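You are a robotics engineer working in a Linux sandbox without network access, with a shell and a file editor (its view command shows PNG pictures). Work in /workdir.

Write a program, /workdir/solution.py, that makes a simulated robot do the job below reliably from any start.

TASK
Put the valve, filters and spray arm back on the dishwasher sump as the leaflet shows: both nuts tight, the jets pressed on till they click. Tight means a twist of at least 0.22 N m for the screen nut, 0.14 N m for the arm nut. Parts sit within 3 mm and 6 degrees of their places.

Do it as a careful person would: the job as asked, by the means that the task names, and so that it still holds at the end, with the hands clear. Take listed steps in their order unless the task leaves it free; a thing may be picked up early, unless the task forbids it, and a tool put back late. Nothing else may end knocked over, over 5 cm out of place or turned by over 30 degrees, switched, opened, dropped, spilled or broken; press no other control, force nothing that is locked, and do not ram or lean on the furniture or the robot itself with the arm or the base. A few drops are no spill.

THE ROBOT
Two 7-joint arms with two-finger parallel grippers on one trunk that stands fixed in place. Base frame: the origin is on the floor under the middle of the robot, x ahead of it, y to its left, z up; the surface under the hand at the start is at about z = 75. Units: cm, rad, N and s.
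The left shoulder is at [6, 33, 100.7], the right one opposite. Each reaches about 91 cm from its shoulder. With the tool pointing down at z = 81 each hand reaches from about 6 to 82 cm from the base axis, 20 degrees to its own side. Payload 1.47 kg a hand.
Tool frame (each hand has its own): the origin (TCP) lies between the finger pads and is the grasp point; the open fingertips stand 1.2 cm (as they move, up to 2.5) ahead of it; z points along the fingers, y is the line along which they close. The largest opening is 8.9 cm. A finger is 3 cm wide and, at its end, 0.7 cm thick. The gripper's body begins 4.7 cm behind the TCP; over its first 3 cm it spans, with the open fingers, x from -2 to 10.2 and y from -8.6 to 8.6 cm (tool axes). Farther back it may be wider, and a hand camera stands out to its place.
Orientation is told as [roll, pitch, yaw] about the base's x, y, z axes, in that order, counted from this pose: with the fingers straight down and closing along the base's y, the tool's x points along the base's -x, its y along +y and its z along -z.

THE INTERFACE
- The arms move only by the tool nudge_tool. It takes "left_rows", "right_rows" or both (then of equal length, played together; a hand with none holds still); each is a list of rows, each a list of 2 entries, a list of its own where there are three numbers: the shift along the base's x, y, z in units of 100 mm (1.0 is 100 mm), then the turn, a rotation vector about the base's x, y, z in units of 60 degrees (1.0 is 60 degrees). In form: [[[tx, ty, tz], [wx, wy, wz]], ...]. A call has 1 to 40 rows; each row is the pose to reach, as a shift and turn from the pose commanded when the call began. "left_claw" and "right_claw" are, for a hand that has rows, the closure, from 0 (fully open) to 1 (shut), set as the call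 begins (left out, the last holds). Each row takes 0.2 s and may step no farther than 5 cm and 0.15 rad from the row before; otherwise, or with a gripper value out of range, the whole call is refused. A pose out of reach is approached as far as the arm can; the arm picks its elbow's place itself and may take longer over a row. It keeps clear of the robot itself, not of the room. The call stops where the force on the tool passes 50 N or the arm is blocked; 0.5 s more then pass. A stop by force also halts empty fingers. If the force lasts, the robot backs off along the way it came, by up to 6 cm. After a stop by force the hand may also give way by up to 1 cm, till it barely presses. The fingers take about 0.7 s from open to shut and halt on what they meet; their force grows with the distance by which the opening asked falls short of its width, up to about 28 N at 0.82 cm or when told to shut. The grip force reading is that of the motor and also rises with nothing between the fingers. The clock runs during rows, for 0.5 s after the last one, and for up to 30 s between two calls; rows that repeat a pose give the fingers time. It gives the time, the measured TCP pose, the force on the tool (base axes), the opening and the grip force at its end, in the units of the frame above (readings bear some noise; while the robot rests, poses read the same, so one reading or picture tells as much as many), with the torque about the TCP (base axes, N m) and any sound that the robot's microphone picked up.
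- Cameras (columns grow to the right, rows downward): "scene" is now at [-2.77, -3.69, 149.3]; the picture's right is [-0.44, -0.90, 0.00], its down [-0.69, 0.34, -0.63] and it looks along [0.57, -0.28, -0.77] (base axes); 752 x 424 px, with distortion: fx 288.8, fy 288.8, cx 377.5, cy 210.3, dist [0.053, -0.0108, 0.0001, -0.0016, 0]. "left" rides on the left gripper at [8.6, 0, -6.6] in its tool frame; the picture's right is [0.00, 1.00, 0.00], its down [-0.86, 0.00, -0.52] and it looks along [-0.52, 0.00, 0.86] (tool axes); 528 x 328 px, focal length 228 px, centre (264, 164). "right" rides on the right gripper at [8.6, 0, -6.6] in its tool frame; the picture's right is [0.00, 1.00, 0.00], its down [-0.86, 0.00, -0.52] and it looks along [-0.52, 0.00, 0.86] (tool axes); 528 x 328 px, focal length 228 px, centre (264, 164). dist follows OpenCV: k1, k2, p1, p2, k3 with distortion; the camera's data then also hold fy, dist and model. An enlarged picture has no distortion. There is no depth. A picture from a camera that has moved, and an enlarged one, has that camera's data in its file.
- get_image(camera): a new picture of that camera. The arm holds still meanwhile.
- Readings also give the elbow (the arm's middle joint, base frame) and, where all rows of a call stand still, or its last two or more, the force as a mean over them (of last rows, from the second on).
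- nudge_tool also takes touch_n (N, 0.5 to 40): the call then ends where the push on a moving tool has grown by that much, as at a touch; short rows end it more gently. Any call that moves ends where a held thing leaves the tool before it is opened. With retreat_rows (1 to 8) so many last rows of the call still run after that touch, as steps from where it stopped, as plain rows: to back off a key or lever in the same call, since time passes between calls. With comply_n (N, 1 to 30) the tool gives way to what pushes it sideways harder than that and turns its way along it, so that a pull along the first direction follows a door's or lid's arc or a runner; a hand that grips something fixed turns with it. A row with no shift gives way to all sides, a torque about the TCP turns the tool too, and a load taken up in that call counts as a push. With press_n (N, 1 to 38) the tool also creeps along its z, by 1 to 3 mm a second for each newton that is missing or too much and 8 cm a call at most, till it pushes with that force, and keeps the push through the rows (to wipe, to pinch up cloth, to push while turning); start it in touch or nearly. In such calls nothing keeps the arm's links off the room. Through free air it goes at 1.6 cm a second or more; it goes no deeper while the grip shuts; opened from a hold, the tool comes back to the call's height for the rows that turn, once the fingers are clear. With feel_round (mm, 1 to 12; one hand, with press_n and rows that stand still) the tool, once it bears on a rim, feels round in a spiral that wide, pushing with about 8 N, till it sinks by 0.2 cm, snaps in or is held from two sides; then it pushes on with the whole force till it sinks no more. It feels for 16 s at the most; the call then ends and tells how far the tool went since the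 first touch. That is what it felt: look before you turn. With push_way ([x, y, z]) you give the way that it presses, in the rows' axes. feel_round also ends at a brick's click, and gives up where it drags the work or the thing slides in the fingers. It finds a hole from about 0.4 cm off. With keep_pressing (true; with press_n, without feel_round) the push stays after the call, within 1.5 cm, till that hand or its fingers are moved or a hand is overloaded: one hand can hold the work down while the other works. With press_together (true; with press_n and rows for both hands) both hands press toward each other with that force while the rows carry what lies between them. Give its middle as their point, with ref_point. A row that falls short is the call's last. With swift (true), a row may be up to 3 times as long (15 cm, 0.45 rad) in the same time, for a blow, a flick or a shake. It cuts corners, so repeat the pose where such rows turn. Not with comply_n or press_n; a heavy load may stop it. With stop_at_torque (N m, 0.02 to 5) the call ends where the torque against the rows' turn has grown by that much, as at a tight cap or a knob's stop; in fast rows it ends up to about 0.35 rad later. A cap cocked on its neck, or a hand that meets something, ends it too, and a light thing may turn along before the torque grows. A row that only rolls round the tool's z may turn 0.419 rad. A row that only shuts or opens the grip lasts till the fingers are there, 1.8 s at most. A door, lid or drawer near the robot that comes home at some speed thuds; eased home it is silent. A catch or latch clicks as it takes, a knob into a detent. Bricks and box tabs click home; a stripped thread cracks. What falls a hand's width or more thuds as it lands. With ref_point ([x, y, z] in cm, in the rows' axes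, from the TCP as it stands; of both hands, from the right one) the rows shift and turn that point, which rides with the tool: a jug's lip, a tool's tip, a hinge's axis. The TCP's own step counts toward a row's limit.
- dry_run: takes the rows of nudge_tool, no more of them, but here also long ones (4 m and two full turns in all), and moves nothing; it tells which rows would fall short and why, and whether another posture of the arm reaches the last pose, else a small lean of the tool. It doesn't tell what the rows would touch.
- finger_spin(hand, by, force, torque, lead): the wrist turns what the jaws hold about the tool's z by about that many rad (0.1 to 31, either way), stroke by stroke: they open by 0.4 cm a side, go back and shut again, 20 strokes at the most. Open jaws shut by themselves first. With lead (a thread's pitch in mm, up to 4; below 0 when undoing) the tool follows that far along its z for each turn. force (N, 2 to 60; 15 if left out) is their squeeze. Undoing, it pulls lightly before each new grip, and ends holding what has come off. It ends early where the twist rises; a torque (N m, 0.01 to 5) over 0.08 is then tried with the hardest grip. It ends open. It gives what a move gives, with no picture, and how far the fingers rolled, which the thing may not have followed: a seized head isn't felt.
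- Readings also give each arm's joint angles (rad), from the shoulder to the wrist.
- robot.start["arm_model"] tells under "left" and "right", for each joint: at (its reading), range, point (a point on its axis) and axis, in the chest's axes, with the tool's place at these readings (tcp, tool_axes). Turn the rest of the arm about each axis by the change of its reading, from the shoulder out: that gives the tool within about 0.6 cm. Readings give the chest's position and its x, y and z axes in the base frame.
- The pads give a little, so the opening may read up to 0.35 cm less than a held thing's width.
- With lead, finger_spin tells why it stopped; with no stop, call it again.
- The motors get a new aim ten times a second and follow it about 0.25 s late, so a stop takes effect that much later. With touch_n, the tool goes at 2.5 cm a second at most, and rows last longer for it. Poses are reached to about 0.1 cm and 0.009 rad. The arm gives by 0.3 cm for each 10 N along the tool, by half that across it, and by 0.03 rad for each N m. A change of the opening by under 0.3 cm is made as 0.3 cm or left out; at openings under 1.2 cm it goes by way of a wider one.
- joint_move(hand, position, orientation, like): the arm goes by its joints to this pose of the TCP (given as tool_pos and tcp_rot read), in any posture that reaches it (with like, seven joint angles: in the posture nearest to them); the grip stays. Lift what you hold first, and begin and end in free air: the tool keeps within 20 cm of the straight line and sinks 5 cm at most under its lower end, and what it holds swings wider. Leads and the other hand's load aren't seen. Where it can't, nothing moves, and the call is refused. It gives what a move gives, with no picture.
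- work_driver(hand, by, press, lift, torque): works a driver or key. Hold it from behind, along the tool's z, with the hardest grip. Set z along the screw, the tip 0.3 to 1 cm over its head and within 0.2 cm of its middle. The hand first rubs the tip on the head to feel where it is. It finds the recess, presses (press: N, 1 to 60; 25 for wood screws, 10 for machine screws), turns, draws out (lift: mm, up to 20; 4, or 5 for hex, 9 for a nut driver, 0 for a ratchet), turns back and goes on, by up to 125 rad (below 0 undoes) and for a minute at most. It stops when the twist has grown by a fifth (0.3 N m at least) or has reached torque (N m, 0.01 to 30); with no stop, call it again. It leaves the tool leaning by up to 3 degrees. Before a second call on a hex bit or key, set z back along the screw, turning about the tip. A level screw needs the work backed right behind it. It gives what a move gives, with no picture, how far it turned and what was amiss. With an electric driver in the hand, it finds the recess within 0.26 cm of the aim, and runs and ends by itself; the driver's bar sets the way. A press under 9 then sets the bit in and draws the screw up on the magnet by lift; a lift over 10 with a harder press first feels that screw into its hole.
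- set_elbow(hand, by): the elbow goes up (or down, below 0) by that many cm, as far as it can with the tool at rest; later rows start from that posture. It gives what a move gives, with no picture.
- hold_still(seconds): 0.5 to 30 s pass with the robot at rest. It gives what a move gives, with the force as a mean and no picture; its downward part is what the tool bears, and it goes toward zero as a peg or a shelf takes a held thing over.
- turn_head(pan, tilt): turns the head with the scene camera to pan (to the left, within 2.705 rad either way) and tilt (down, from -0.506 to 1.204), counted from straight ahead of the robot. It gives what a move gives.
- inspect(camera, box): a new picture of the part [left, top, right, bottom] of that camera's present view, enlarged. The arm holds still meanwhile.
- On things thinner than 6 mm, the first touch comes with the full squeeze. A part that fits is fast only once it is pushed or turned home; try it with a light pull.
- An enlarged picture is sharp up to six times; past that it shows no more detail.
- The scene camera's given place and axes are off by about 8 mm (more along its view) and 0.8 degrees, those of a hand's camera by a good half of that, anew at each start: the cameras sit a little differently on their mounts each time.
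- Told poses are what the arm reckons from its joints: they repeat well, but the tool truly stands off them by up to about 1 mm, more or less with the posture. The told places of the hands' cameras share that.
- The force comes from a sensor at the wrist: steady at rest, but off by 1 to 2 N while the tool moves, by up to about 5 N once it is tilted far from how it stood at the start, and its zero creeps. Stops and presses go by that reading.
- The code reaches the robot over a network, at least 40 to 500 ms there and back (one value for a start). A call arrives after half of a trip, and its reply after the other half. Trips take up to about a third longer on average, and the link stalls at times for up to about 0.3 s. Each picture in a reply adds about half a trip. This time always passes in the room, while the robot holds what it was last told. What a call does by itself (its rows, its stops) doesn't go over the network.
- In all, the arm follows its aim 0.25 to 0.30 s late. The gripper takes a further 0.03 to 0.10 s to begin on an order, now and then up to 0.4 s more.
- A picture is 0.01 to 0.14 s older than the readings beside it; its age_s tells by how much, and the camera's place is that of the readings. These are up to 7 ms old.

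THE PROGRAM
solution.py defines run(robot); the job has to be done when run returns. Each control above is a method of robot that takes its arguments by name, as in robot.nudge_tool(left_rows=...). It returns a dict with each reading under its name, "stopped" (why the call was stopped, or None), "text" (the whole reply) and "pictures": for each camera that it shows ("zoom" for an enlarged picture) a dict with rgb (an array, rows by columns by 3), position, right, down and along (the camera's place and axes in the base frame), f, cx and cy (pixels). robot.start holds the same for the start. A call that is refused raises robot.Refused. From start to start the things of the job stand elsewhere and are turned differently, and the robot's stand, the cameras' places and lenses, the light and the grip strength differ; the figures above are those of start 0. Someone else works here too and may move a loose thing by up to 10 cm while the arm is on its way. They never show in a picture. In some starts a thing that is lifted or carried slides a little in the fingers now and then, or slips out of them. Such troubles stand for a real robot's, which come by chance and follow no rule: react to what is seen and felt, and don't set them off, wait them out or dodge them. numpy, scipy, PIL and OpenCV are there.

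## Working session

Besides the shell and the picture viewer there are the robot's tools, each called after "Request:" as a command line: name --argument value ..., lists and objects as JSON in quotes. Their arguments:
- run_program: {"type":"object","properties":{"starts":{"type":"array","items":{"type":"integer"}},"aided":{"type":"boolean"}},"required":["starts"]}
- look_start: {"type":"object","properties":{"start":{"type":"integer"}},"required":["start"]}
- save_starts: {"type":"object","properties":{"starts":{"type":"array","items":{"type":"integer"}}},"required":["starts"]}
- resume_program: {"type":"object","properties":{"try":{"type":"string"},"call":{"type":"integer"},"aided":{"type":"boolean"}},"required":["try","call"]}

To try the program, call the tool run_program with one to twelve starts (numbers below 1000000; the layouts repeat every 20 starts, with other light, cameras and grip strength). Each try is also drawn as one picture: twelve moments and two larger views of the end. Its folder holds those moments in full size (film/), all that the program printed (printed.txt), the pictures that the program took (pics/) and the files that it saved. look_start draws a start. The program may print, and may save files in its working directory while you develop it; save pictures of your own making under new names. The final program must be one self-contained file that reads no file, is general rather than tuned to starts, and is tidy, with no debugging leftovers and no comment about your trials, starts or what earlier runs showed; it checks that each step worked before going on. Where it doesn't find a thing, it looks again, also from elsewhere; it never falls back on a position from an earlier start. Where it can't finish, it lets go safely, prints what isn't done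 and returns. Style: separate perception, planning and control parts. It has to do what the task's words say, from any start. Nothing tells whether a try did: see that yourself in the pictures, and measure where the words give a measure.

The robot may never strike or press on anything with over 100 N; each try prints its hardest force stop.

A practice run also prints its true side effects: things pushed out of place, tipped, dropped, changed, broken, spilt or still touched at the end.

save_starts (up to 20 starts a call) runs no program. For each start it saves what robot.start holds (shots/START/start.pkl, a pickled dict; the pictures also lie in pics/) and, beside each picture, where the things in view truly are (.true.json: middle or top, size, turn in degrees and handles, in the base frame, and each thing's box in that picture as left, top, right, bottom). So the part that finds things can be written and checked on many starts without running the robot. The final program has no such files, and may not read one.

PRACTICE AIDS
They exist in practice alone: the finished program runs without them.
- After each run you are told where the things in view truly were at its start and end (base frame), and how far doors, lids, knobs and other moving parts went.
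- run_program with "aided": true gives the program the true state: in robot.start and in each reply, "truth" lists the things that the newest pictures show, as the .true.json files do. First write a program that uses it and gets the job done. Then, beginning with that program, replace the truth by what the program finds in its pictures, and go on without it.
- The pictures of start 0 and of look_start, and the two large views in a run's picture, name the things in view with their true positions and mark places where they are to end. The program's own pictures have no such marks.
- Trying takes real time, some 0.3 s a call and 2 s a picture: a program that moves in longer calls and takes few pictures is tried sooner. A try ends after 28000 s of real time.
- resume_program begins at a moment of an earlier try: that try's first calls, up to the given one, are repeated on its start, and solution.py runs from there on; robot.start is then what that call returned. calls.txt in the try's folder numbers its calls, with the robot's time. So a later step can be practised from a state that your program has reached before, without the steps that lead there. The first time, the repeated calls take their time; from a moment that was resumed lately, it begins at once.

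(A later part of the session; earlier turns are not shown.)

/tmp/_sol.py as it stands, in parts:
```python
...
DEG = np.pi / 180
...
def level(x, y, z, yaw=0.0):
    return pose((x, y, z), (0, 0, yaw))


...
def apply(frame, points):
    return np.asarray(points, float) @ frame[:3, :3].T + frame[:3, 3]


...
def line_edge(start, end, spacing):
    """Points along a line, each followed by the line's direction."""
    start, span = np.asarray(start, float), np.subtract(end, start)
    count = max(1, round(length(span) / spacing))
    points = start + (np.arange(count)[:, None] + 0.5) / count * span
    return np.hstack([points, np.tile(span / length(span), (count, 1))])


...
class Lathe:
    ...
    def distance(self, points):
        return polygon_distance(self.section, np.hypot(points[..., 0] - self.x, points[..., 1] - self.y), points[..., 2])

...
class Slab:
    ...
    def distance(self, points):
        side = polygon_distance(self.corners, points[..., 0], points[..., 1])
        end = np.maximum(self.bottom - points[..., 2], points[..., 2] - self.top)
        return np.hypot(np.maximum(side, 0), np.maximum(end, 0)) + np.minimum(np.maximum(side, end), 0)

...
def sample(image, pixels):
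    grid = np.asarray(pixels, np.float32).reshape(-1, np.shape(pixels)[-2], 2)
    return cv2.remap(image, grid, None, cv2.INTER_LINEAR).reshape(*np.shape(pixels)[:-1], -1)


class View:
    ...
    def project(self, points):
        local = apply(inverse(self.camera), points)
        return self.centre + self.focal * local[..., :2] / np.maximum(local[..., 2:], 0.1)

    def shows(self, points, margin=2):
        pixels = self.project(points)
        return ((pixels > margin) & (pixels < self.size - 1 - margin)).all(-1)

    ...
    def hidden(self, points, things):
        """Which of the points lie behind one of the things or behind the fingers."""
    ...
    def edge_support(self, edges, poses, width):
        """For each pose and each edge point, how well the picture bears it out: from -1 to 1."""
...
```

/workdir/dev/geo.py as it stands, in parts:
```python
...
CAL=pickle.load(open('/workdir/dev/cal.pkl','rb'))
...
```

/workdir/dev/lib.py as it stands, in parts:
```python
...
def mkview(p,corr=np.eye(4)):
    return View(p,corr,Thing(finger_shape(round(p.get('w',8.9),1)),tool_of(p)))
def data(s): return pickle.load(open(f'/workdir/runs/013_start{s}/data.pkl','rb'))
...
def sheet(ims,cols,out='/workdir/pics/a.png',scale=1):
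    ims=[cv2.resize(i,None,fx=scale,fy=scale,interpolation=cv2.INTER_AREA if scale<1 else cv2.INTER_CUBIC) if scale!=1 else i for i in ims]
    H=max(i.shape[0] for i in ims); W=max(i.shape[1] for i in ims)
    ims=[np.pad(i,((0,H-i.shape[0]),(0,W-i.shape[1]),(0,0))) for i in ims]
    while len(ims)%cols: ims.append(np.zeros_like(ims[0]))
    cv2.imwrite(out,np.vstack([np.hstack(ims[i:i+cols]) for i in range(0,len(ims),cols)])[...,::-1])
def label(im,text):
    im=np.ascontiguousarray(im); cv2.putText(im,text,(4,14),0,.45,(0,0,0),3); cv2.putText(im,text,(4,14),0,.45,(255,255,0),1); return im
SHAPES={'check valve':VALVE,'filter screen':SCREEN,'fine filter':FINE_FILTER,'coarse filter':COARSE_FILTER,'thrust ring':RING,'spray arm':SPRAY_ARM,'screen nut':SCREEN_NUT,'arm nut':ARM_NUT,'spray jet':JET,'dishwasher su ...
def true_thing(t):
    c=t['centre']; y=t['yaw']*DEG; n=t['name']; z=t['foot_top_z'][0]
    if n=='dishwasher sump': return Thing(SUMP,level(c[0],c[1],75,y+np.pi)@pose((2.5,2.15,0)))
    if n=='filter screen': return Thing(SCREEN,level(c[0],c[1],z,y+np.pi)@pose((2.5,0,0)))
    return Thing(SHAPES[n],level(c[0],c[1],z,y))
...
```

```bash
cd /workdir && cut -c1-220 runs/021_start5/printed.txt
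```

```text
jet [ 40.054 -13.114  75.015] 0.8591394424438477
grip 515.8 [ 40.05 -13.12  77.78] F [ 0.  -0.1  0.7] T [ 0.03 -0.01  0.02] w 1.99 28.1 
in hand [ 0.069 -0.081 -0.012] 0.005022432574988785 0.7185572981834412
peg [ 51.814 -29.955  86.388] 0.6294279098510742
[-0.07 -0.01 -0.83] 527.3 [ 51.69 -29.89  88.33] F [0.3 0.  3. ] T [ 0.   -0.03  0.01] w 1.99 28.0 
[-0.06 -0.   -0.94] 528.8 [ 51.69 -29.88  88.22] F [1.2 0.  4.8] T [ 0.02 -0.05  0.  ] w 1.99 28.0 
[-0.05  0.   -1.03] 530.2 [ 51.69 -29.88  88.13] F [-0.3  0.3  7. ] T [-0.02  0.04  0.01] w 1.99 27.7 
[-0.06  0.02 -1.13] 531.6 [ 51.68 -29.86  88.03] F [-0.4  0.1  8.4] T [0.   0.05 0.  ] w 1.99 27.8 
[-0.04  0.01 -1.21] 533.1 [ 51.69 -29.87  87.95] F [ 0.9  0.5 10.2] T [-0.04 -0.06  0.02] w 1.99 28.1 
[-0.05  0.04 -1.46] 534.5 [ 51.68 -29.84  87.7 ] F [ 0.9 -0.2  9.7] T [ 0.05 -0.14  0.02] w 1.99 27.4 ['heard: snap']
unload 536.4 [ 51.67 -29.87  88.07] F [3.9 0.1 0.6] T [ 0.02 -0.06  0.01] w 1.99 27.8 
    [('spray arm', [64.5, -30.0, 85.3], 180.0, 2), ('spray jet', [51.6, -30.0, 86.0], -2.0, 0), ('spray jet', [45.8, -19.1, 75.7], -43.0, 0)]
    [('spray arm', [64.6, -30.0, 85.2], -180.0, 0), ('arm nut', [64.5, -30.0, 87.7], 28.0, 0), ('spray jet', [51.8, -30.0, 86.5], -2.0, 2), ('spray jet', [45.8, -19.1, 75.7], -43.0, 0), ('dishwasher sump', [62.0, -32.1, 
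[ 0.051  0.485 -0.     1.676  0.     0.98   0.051] None None
hub 551.2 [ 64.64 -29.99  86.84] F [0.1 0.1 0.8] T [-0.02  0.01  0.02] w 5.21 27.3 
turned 554.8 [ 64.61 -30.01  86.84] F [-0.6 -0.1  0.7] T [ 0.02 -0.03  0.01] w 5.21 27.1 
    [('spray arm', [64.5, -30.0, 85.2], -90.0, 0), ('arm nut', [64.5, -30.0, 87.7], 28.0, 0)]
hub 571.5 [ 64.6  -30.04  86.89] F [0.1 0.  1. ] T [0.01 0.02 0.  ] w 5.21 27.1 
turned 575.2 [ 64.58 -30.03  86.89] F [-0.3 -0.4  1.1] T [0.01 0.   0.01] w 5.21 27.2 
    [('spray arm', [64.6, -30.0, 85.2], 0.0, 0), ('arm nut', [64.5, -30.0, 87.7], 28.0, 0)]
jet [ 46.051 -19.083  75.027] 0.8518344759941101
grip 589.1 [ 46.06 -19.08  77.79] F [ 0.2 -0.2  0.7] T [0.05 0.01 0.02] w 1.96 28.1 
in hand [ 0.054 -0.055 -0.013] 0.0046950435246759506 0.7058081030845642
peg [ 51.9   -30.057  86.393] 0.6065812706947327
[-0.13 -0.01 -0.86] 600.5 [ 51.72 -30.01  88.31] F [-0.7  0.   3.3] T [ 0.03 -0.02  0.01] w 1.96 27.1 
[-0.14 -0.01 -0.91] 601.9 [ 51.71 -30.01  88.26] F [-1.7 -0.1  5.3] T [0.02 0.02 0.  ] w 1.96 27.7 
[-0.11  0.01 -1.  ] 603.4 [ 51.73 -29.99  88.17] F [-0.3 -0.2  7. ] T [ 0.05 -0.04  0.01] w 1.96 28.1 
[-0.14  0.02 -1.12] 604.8 [ 51.7  -29.98  88.05] F [ 0.1 -0.6  8.5] T [ 0.05 -0.05  0.  ] w 1.96 28.0 
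[-0.13  0.05 -1.19] 606.3 [ 51.7  -29.96  87.98] F [ 0.  -0.1 10.6] T [ 0.03 -0.05  0.02] w 1.96 27.9 
[-0.12  0.03 -1.5 ] 607.7 [ 51.71 -29.98  87.67] F [ 0.4  0.2 10.5] T [ 0.01 -0.08  0.03] w 1.96 28.1 ['heard: snap']
unload 609.5 [ 51.67 -30.02  88.05] F [ 2.6 -0.4  0.5] T [ 0.1  -0.11  0.03] w 1.96 27.7 
    [('spray arm', [64.5, -30.0, 85.3], 1.0, 2), ('spray jet', [77.2, -29.9, 87.0], 179.0, 4), ('spray jet', [51.6, -30.2, 86.0], 47.0, 1)]
    [('spray arm', [64.6, -30.0, 85.2], 1.0, 0), ('arm nut', [64.5, -30.0, 87.7], 28.0, 0), ('spray jet', [77.4, -29.9, 86.5], 179.0, 2), ('spray jet', [51.8, -30.1, 86.5], 47.0, 2), ('dishwasher sump', [62.0, -32.1, 81.
```

```bash
cd /workdir && cat > dev/v1.py <<'E'
exec(open('/workdir/dev/geo.py').read())
ims=[]
for s in map(int,sys.argv[1:]):
    D=data(s)
    for k in range(4): ims.append(label(D['pics'][f'sv{k}']['rgb'].copy(),f'{s} sv{k}'))
    print([ (t['centre'],t['yaw'],t['size']) for t in D['truth'] if 'leaflet' in t['name']])
sheet(ims,4,scale=.9)
E
python3 dev/v1.py 0 3 7 11; cat dev/t2.py; cat runs/013_start0/solution.py | tail -45
```

```text
[([58.9, -65.2, 88.3], 179.0, [42.0, 19.3, 26.5])]
[([71.4, -61.1, 88.3], -175.0, [42.0, 19.3, 26.5])]
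[([73.9, -61.7, 88.3], -159.0, [42.0, 19.3, 26.5])]
[([63.9, -57.7, 88.3], 173.0, [42.0, 19.3, 26.5])]
exec(open('/workdir/dev/lib.py').read())
out={}; ims=[]
for s in range(12):
    D=data(s); S=[true_thing(t) for t in D['truth'] if t['name']=='dishwasher sump'][0]
    corr=np.eye(4); t0=time.time(); cur=S
    for it in range(2):
        si=[]
        for i in range(6):
            vs=[mkview(D['pics'][f'c{i}_{k}'],corr) for k in('well','post','hole')]
            f=fit(cur,vs,[1,1,.6,0,0,.04] if it==0 else [.2,.2,.2,.01,.01,.01]); si+=[(v,f) for v in vs]
            if it==1 and s==6 and i in(0,2,4): ims+=[overlay(v,[f]) for v in vs]
        corr,cur,worst=calibrate(si)
        print(s,it,corr[:3,3],turn_between(np.eye(4),corr),cur.place-S.place,round(wrap(yaw_of(cur.pose)),4),round(worst,3),[round(f.quality,2) for _,f in si[::3]],round(time.time()-t0,1))
    out[s]=(corr,cur.pose)
pickle.dump(out,open('dev/cal.pkl','wb')); sheet(ims,3,scale=1.15)
    R=down(yaw); z=ztip+tip(w)
    go(A, [*A.p[:2], max(up,A.p[2])], claw=claw(w+pre))
    jmove(A, [*xy, up], R); fine(A, np.array([*xy, z+4]), R)
    go(A, [*xy, z], R, step=1, touch_n=5); say(A,'down')
    go(A, claw=1, hold=4); say(A,'grip')
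    go(A, [*xy, up], R); say(A,'lift')
def lower(A, xy, z0, z1, R, n=4):
    fine(A, np.array([*xy, z0]), R); say(A,'over')
    go(A, [*xy, z1], R, step=0.3, touch_n=n); say(A,'lower')
def run(robot):
    L = Arm(robot,'left'); A = Arm(robot,'right')
    D={'pics':{}}
    def keep(n,z):
        z=dict(z); z['tcp']=np.array(A.last['right_tool_pos']); z['rpy']=np.array(A.last['right_tcp_rot']); z['w']=A.last['right_opening']; D['pics'][n]=z
    robot.nudge_tool(left_rows=L.rows([35,28,112],down(0),n=10), right_rows=A.rows([*A.p[:2],114],down(0),n=10))
    truth={}
    for i,(p,R) in enumerate([([42,-44,110],down(180)),([42,-20,110],down(180)),([58,-32,110],down(180,20)),([78,-28,106],down(180,35))]):
        jmove(A,p,R); o=robot.get_image(camera='right'); keep(f'sv{i}',o['pictures']['right'])
        for t in o['truth']+robot.start['truth']: truth[(t['name'],tuple(t['centre']))]=t
    D['truth']=list(truth.values())
    s=[t for t in D['truth'] if t['name']=='dishwasher sump'][0]['centre']; post=np.array([s[0]+2.5,s[1]+2.15,0])
    sc=[t for t in D['truth'] if t['name']=='filter screen'][0]
    a=np.radians(sc['yaw']); c=np.array(sc['centre']); h=c-5.5*np.array([np.cos(a),np.sin(a),0])
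    jmove(A,[min(h[0]-6,83),h[1],97],down(180,35)); keep('screen',zoom_at(robot,A,c,1.5)); keep('screen2',zoom_at(robot,A,h,2.5))
    F={'well':(post+[-8.75,0,81.2],3.5),'post':(post+[0,0,87],5),'hole':(post+[5.5,3.2,81.2],6)}
    jmove(A,post+[-2,0,104],down(180))
    for i,(d,R) in enumerate([([-2,0,104],down(180)),([-2,0,96],down(300)),([-2,0,96],down(180)),([-2,0,96],down(60)),([-2,3,97],down(100,25)),([-2,0,97],down(180,25))]):
        jmove(A,post+d,R)
        for k,(X,zm) in F.items(): keep(f'c{i}_{k}',zoom_at(robot,A,X,zm))
    jmove(A,post+[-10,0,104],down(180))
    for i,t in enumerate(D['truth']):
        if t['name'] in('dishwasher sump','dishwasher leaflet','filter screen'): continue
        c=np.array(t['centre']); yaw=290 if c[1]<-36 and c[0]>34 else 180; R=down(yaw); p=np.array([c[0],c[1],t['foot_top_z'][1]+11])
        if c[0]>75: R=down(180,30); p=p-[5,0,0]
        try:
            if yaw==290 or (A.p[1]<-36 and A.p[0]>34):
                go(A,[*A.p[:2],110]); jmove(A,[*p[:2],110],R)
            else:
                go(A,[*A.p[:2],98]); jmove(A,[*p[:2],98],R)
        except robot.Refused as e: print('refused',t['name'],p,str(e)[:150]); continue
        o=go(A,p,R)
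        if np.linalg.norm(A.p-p)>.2: print('short',p,A.p,o['right_joint angles'])
        keep(f'p{i}',zoom_at(robot,A,c,1.3 if t['name']=='spray arm' else 5 if t['size'][0]<3 else 3.5 if t['size'][0]<4.5 else 2.7))
    go(A,[*A.p[:2],110]); o=robot.get_image(camera='right'); D['end']=o['truth']
    pickle.dump(D,open('data.pkl','wb'))
```

View /workdir/pics/a.png

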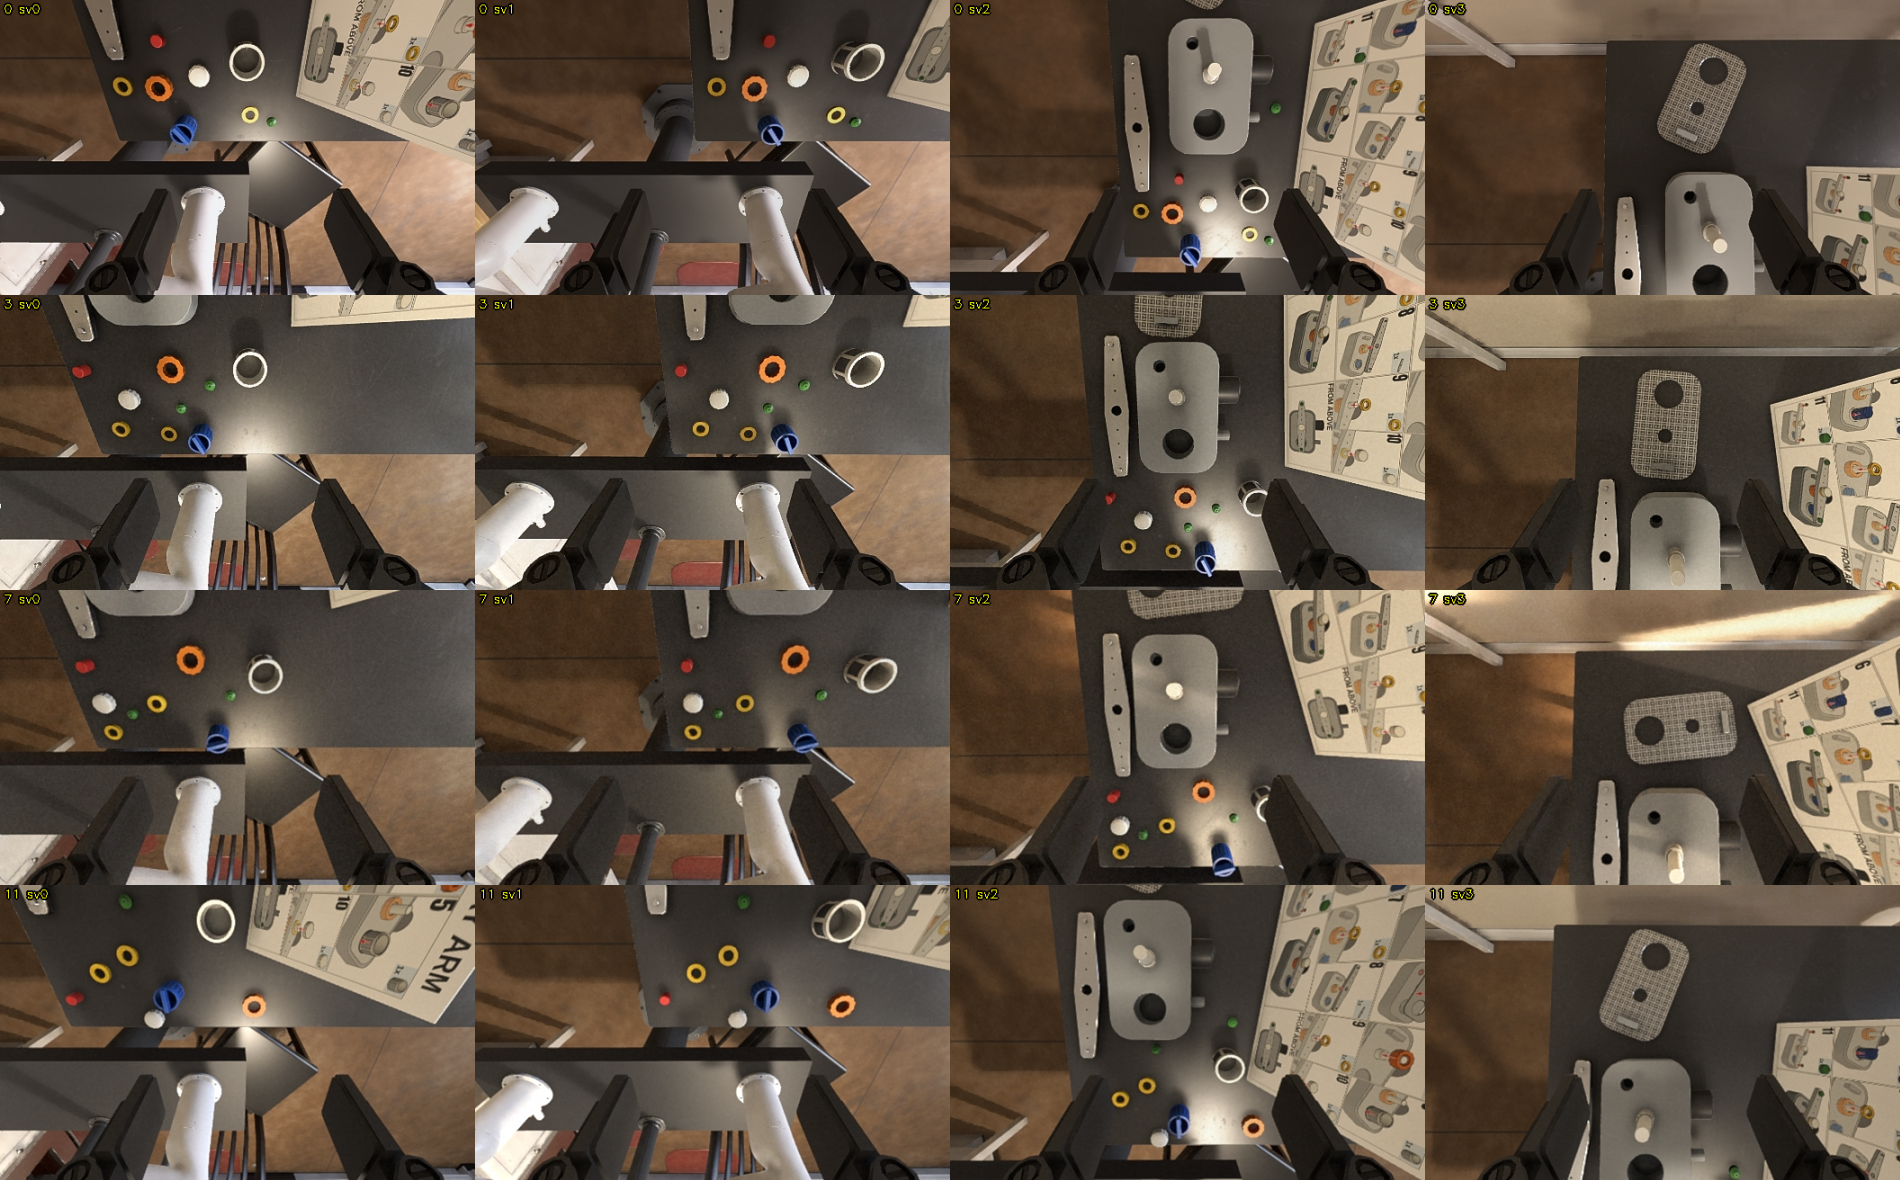

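```bash
cd /workdir && cat > dev/v2.py <<'E'
exec(open('/workdir/dev/geo.py').read())
def build(G):
    a=np.array([0,G['y0'],G['z0']]); b=np.array([0,G['y1'],G['z1']]); w=np.array([G['w'],0,0])
    return np.vstack([line_edge(a-w,a+w,.5),line_edge(a+w,b+w,.5),line_edge(a-w,b-w,.5),line_edge(b-w,b+w,.5)])
obs=[]
for s in range(12):
    D=data(s); t=[t for t in D['truth'] if 'leaflet' in t['name']][0]
    P=level(*t['centre'][:2],75,t['yaw']*DEG+np.pi)
    obs.append([[mkview(D['pics'][f'sv{k}'],CAL[s][0]) for k in range(4)],P])
def score(G,w,obs=obs):
    e=build(G); tot=0;n=0
    for vs,P in obs:
        for v in vs:
            m=v.shows(apply(P,e[:,:3]))
            if m.any(): tot+=v.edge_support(e[m],P[None],w)[0].sum(); n+=m.sum()
    return tot/n
G=dict(y0=9.6,z0=0.2,y1=-4,z1=26.4,w=21)
for w,R in((8,6),(5,2),(3,1),(2,.5),(1.5,.3)):
    for k in('y0','y1','w','z1'):
        xs=G[k]+np.linspace(-R,R,13)*(1 if k[0]=='y' else .3); G[k]=round(float(xs[np.argmax([score({**G,k:x},w) for x in xs])]),2)
    print(G,score(G,w))
ims=[]
for s in(0,7,11):
    vs,P=obs[s]
    for v in (vs[0],vs[2],vs[3]):
        im=v.rgb.copy()
        for u in v.project(apply(P,build(G)[:,:3])): cv2.circle(im,tuple(np.round(u*16).astype(int).clip(-99999,99999)),13,(0,255,255),-1,cv2.LINE_AA,4)
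        ims.append(im)
sheet(ims,3,scale=1.1)
E
python3 dev/v2.py
```

```text
{'y0': 9.6, 'z0': 0.2, 'y1': -6.0, 'z1': 26.1, 'w': 21.0} 0.8590180717106204
{'y0': 9.27, 'z0': 0.2, 'y1': -5.67, 'z1': 26.3, 'w': 21.0} 0.8652132910798541
{'y0': 9.44, 'z0': 0.2, 'y1': -5.5, 'z1': 26.45, 'w': 21.05} 0.8111635080537093
{'y0': 9.52, 'z0': 0.2, 'y1': -5.5, 'z1': 26.45, 'w': 21.05} 0.7497781046933019
{'y0': 9.52, 'z0': 0.2, 'y1': -5.5, 'z1': 26.45, 'w': 21.05} 0.6740830744787204
```

View /workdir/pics/a.png

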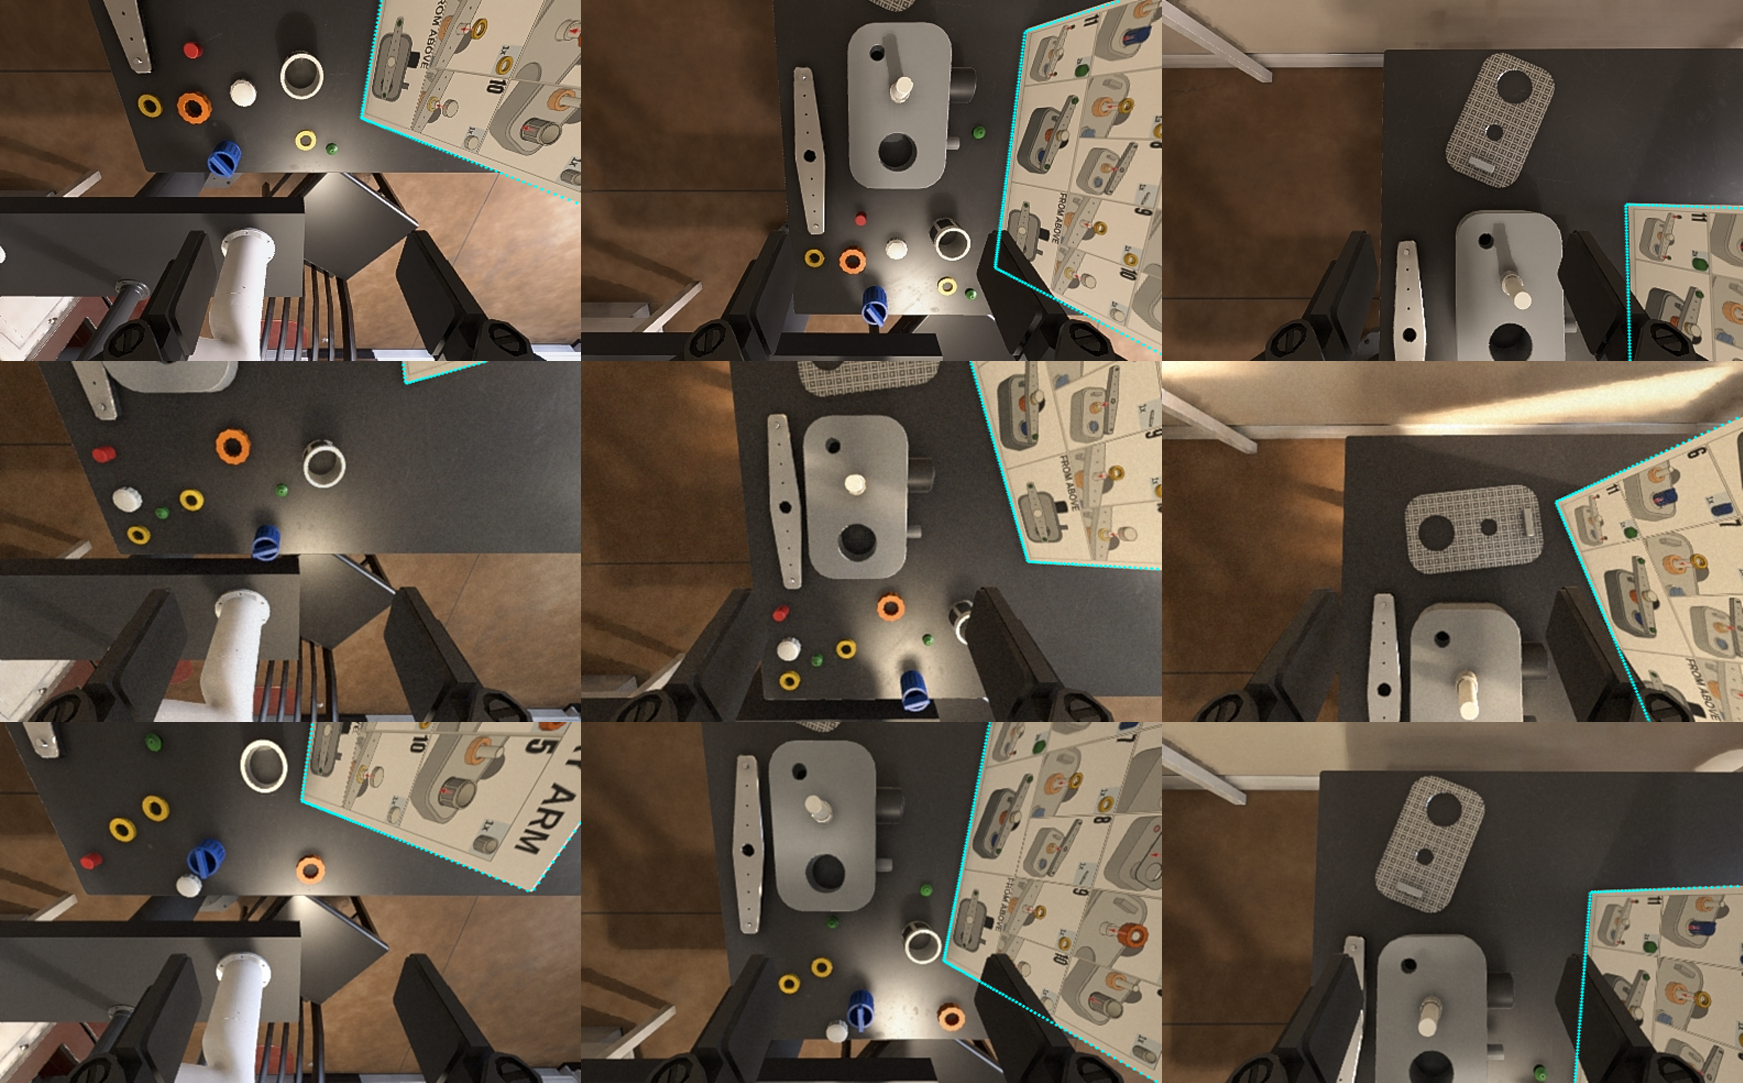

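```bash
cd /workdir && for r in 008 009 010 011; do echo == $r; sed -n '/^def run/,$p' runs/${r}_start5/solution.py | cut -c1-230; done; cut -c1-260 runs/008_start5/printed.txt | tail -32
```

```text
== 008
def run(robot):
    A = Arm(robot,'right')
    a=np.radians(96); hd=POST+6.05*np.array([np.cos(a),np.sin(a)]); R=down(276)
    z=81.7+tip(4.4)
    jmove(A,[*hd,97],R); go(A,claw=claw(6)); fine(A,np.array([*hd,z+2]),R); go(A,[*hd,z],R,step=1,touch_n=5); say(A,'down')
    go(A,claw=claw(4.4-0.4),hold=4); say(A,'grip')
    n=24; rows=[[[0,0,0],[0,0,-96/60*k/n]] for k in range(1,n+1)]
    o=robot.nudge_tool(right_rows=rows, ref_point=[*(POST-A.p[:2]),0]); A.sync(o); say(A,'turned')
    go(A,claw=claw(6),hold=3); go(A,A.p+[0,0,10]); tr(robot,'filter screen','dishwasher sump')
    zoom_at(robot,A,[*WELL,81.5],4,'s_screen')
    pick(A,[38.96,-54.2],75.6,5.0,120,up=97)
    zoom_at(robot,A,A.p+[0,0,-2],2,'h_snut')
    jmove(A,[*POST,97],down(180)); go(A,[*POST,93])
    zoom_at(robot,A,A.p+[0,0,-3],2,'h_snut2')
    lower(A,POST,91.5,84.3,down(180)); tr(robot,'screen nut')
    o=robot.finger_spin(hand='right',by=6.28,force=15,torque=0.3,lead=3); A.sync(o); say(A,'spin'); tr(robot,'screen nut','filter screen','dishwasher sump')
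== 009
def run(robot):
    A = Arm(robot,'right'); say(A,'start'); A.show()
    for i in range(3):
        o=robot.finger_spin(hand='right',by=6.28,force=15,torque=0.3,lead=2); A.sync(o); say(A,'spin'); A.show(); tr(robot,'screen nut','filter screen','dishwasher sump')
        if o['stopped']: break
    print(o['text'][-600:])
    print({k:v for k,v in o.items() if not k.startswith(('left','right','chest','text','truth'))})
== 010
def run(robot):
    A = Arm(robot,'right')
    go(A,claw=1,hold=4); say(A,'grip')
    o=robot.nudge_tool(right_rows=[[[0,0,0],[0,0,-0.01*k]] for k in range(1,21)],stop_at_torque=0.26); A.sync(o); say(A,'twist')
    go(A,hold=3); say(A,'hold')
    release(A,5)
    zoom_at(robot,A,[*POST,84],4,'s_snut')
    pick(A,[44.57,-27.74],79.6,5.8,150,up=97)
    zoom_at(robot,A,A.p+[0,0,-3],1.6,'h_fine')
    jmove(A,[*WELL,97],down(180)); go(A,[*WELL,92])
    zoom_at(robot,A,A.p+[0,0,-5],1.6,'h_fine2')
    lower(A,WELL,89,83.8,down(180)); tr(robot,'fine filter'); release(A,5.8); tr(robot,'fine filter')
    zoom_at(robot,A,[*WELL,81.5],4,'s_fine')
    pick(A,[34.1,-24.41],79.95,0.8,159,up=97)
    zoom_at(robot,A,A.p+[0,0,-4],2,'h_coarse')
    jmove(A,[*WELL,97],down(180)); go(A,[*WELL,93])
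    zoom_at(robot,A,A.p+[0,0,-6],2,'h_coarse2')
    lower(A,WELL,90,83.3,down(180)); tr(robot,'coarse filter'); release(A,0.8); tr(robot,'coarse filter')
    zoom_at(robot,A,[*WELL,81.5],4,'s_coarse')
    pick(A,[36.57,-36.21],75.15,3.6,180,up=97)
    jmove(A,[*POST,97],down(180)); go(A,[*POST,93])
    zoom_at(robot,A,A.p+[0,0,-3],2,'h_ring')
    lower(A,POST,91,85.5,down(180)); tr(robot,'thrust ring'); release(A,3.6)
    zoom_at(robot,A,[*POST,84],4,'s_ring')
    pick(A,[66.85,-15.37],75.3,5.2,183,pre=1.2,up=97); tr(robot,'spray arm','dishwasher sump')
    jmove(A,[*POST,97],down(180)); go(A,[*POST,93])
    save('h_arm',robot.get_image(camera='right')['pictures']['right'])
    lower(A,POST,91,86.3,down(180)); tr(robot,'spray arm'); release(A,5.2)
    pick(A,[23.38,-10.48],75.15,3.6,220,up=97)
    jmove(A,[*POST,97],down(180))
    lower(A,POST,91,87.6,down(180)); tr(robot,'thrust ring','spray arm'); release(A,3.6)
    go(A,[*A.p[:2],108]); jmove(A,[50.36,-46.8,108],down(60))
    pick(A,[50.36,-46.8],75.7,4.0,60,up=108)
    jmove(A,[*POST,108],down(180)); go(A,[*POST,93.5])
    zoom_at(robot,A,A.p+[0,0,-3],2,'h_anut')
    lower(A,POST,92,88.5,down(180)); tr(robot,'arm nut')
    for i in range(5):
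        o=robot.finger_spin(hand='right',by=6.28,force=15,torque=0.19,lead=2); A.sync(o); say(A,'spin'); tr(robot,'arm nut','spray arm','dishwasher sump')
        if o['stopped']: break
    go(A,[*A.p[:2],100])
== 011
def run(robot):
    A = Arm(robot,'right'); say(A,'start'); tr(robot,'arm nut')
    lower(A,POST-[0.28,0],92,88.5,down(180)); tr(robot,'arm nut')
    if A.p[2]>90.5: return
    for i in range(5):
        o=robot.finger_spin(hand='right',by=6.28,force=15,torque=0.19,lead=2); A.sync(o); say(A,'spin'); tr(robot,'arm nut','spray arm','dishwasher sump')
        if o['stopped']: break
    go(A,[*A.p[:2],100])
down 73.5 [64.06, -24.08, 83.98] [-0.005, -0.002, -1.462] F [-0.3, 0.1, 0.2] T [-0.01, -0.05, 0.02] w 6.05 0.0 
grip 75.8 [64.04, -24.03, 84.04] [0.0, -0.002, -1.462] F [-0.1, -0.1, 0.3] T [-0.01, -0.06, 0.01] w 4.4 15.5 
turned 81.4 [70.67, -30.06, 84.03] [-0.002, -0.002, -3.14] F [-1.7, -0.3, 0.3] T [0.02, -0.05, 0.03] w 4.4 15.5 
    [('filter screen', [62.1, -30.0, 82.1], 180.0, 0), ('dishwasher sump', [62.0, -32.2, 81.4], 180.0, 0)]
down 95.5 [38.94, -54.22, 77.8] [0.002, 0.002, 2.092] F [-0.1, 0.0, 0.4] T [0.01, -0.02, 0.01] w 6.55 0.0 
grip 97.7 [38.94, -54.22, 77.82] [0.002, 0.002, 2.091] F [0.0, 0.0, 0.3] T [0.01, 0.0, 0.01] w 4.96 27.5 
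lift 99.6 [39.02, -54.19, 96.97] [0.0, 0.002, 2.101] F [0.0, -0.1, -0.2] T [0.01, 0.0, 0.0] w 4.96 27.8 
over 108.3 [64.65, -30.09, 91.51] [0.002, 0.0, -3.14] F [-0.4, 0.4, 0.2] T [-0.04, -0.08, 0.01] w 4.87 26.1 
lower 114.0 [64.63, -30.02, 84.96] [0.0, -0.002, -3.142] F [-0.5, 0.3, 0.4] T [-0.04, 0.01, 0.0] w 4.87 26.0 ["stopped in row 25 (right hand): the force on the tool changed by as much as was asked; the commanded pose now lies on the row's line, as far along as
    [('screen nut', [64.5, -30.0, 83.0], 77.0, 0)]
spin 134.2 [64.58, -30.01, 84.81] [0.002, -0.005, 0.005] F [-0.4, 0.0, 0.5] T [0.01, -0.06, 0.01] w 7.25 0.1 ['fingers rolled: 6.283', 'strokes: 3']
    [('filter screen', [62.1, -30.0, 82.1], 180.0, 0), ('screen nut', [64.5, -30.0, 82.8], 76.0, 0), ('dishwasher sump', [62.0, -32.1, 81.4], -180.0, 0)]
```

```bash
cd /workdir && cat > dev/v3.py <<'E'
exec(open('/workdir/dev/geo.py').read())
import collections
rng=np.random.default_rng(0)
def inside(sh):
    p=rng.uniform([-sh.radius,-sh.radius,0],[sh.radius,sh.radius,sh.height],(40000,3)); return p[sh.distance(p)<-.1][:100]
IN={n:inside(s) for n,s in SHAPES.items()}
R=collections.defaultdict(list)
for s in range(12):
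    D=data(s)
    for i,t in enumerate(D['truth']):
        if t['name'] not in SHAPES: continue
        T=true_thing(t); P=apply(T.pose,IN[t['name']])+[.12,0,0]
        for k in ['sv0','sv1','sv2','sv3',f'p{i}']:
            if k not in D['pics']: continue
            v=mkview(D['pics'][k],CAL[s][0]); m=v.shows(P)&~v.hidden(P,[])
            if m.mean()<.9: continue
            c=sample(v.rgb,v.project(P[m])).astype(float)+8
            tint=(c@np.exp(2j*np.pi*np.arange(3)/3))/c.max(1)
            med=np.median(tint.real)+1j*np.median(tint.imag)
            R[t['name']].append((np.degrees(np.angle(med)),abs(med),np.median(c.max(1))))
for n,r in R.items():
    r=np.array(r); print(f'{n:16s}',len(r),'hue',np.percentile(r[:,0],[0,10,50,90,100]).round(),'sat',np.percentile(r[:,1],[0,10,50,90,100]).round(2),'val',np.percentile(r[:,2],[0,50,100]).round())
E
python3 dev/v3.py
```

```text
check valve      48 hue [ 2.  3.  4.  6. 32.] sat [0.08 0.46 0.67 0.7  0.72] val [ 49. 178. 260.]
filter screen    12 hue [28. 31. 34. 37. 38.] sat [0.15 0.15 0.18 0.2  0.23] val [103. 120. 164.]
fine filter      48 hue [27. 32. 35. 39. 44.] sat [0.1  0.14 0.17 0.2  0.24] val [ 45. 107. 203.]
coarse filter    48 hue [-143. -140. -137. -134. -128.] sat [0.28 0.38 0.48 0.53 0.56] val [ 76. 111. 212.]
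thrust ring      96 hue [27. 42. 43. 54. 65.] sat [0.16 0.41 0.6  0.66 0.69] val [ 55. 206. 263.]
spray arm        20 hue [30. 31. 35. 42. 50.] sat [0.08 0.1  0.17 0.2  0.25] val [119. 149. 260.]
screen nut       48 hue [23. 24. 26. 33. 45.] sat [0.22 0.38 0.54 0.67 0.71] val [ 35. 230. 262.]
arm nut          48 hue [-169.   33.   37.   51.   60.] sat [0.   0.03 0.12 0.15 0.19] val [ 54. 229. 263.]
spray jet        92 hue [ 25.  96. 101. 104. 107.] sat [0.09 0.35 0.42 0.46 0.49] val [ 36. 111. 223.]
dishwasher sump  18 hue [31. 33. 36. 42. 43.] sat [0.1  0.11 0.12 0.15 0.16] val [106. 125. 148.]
```

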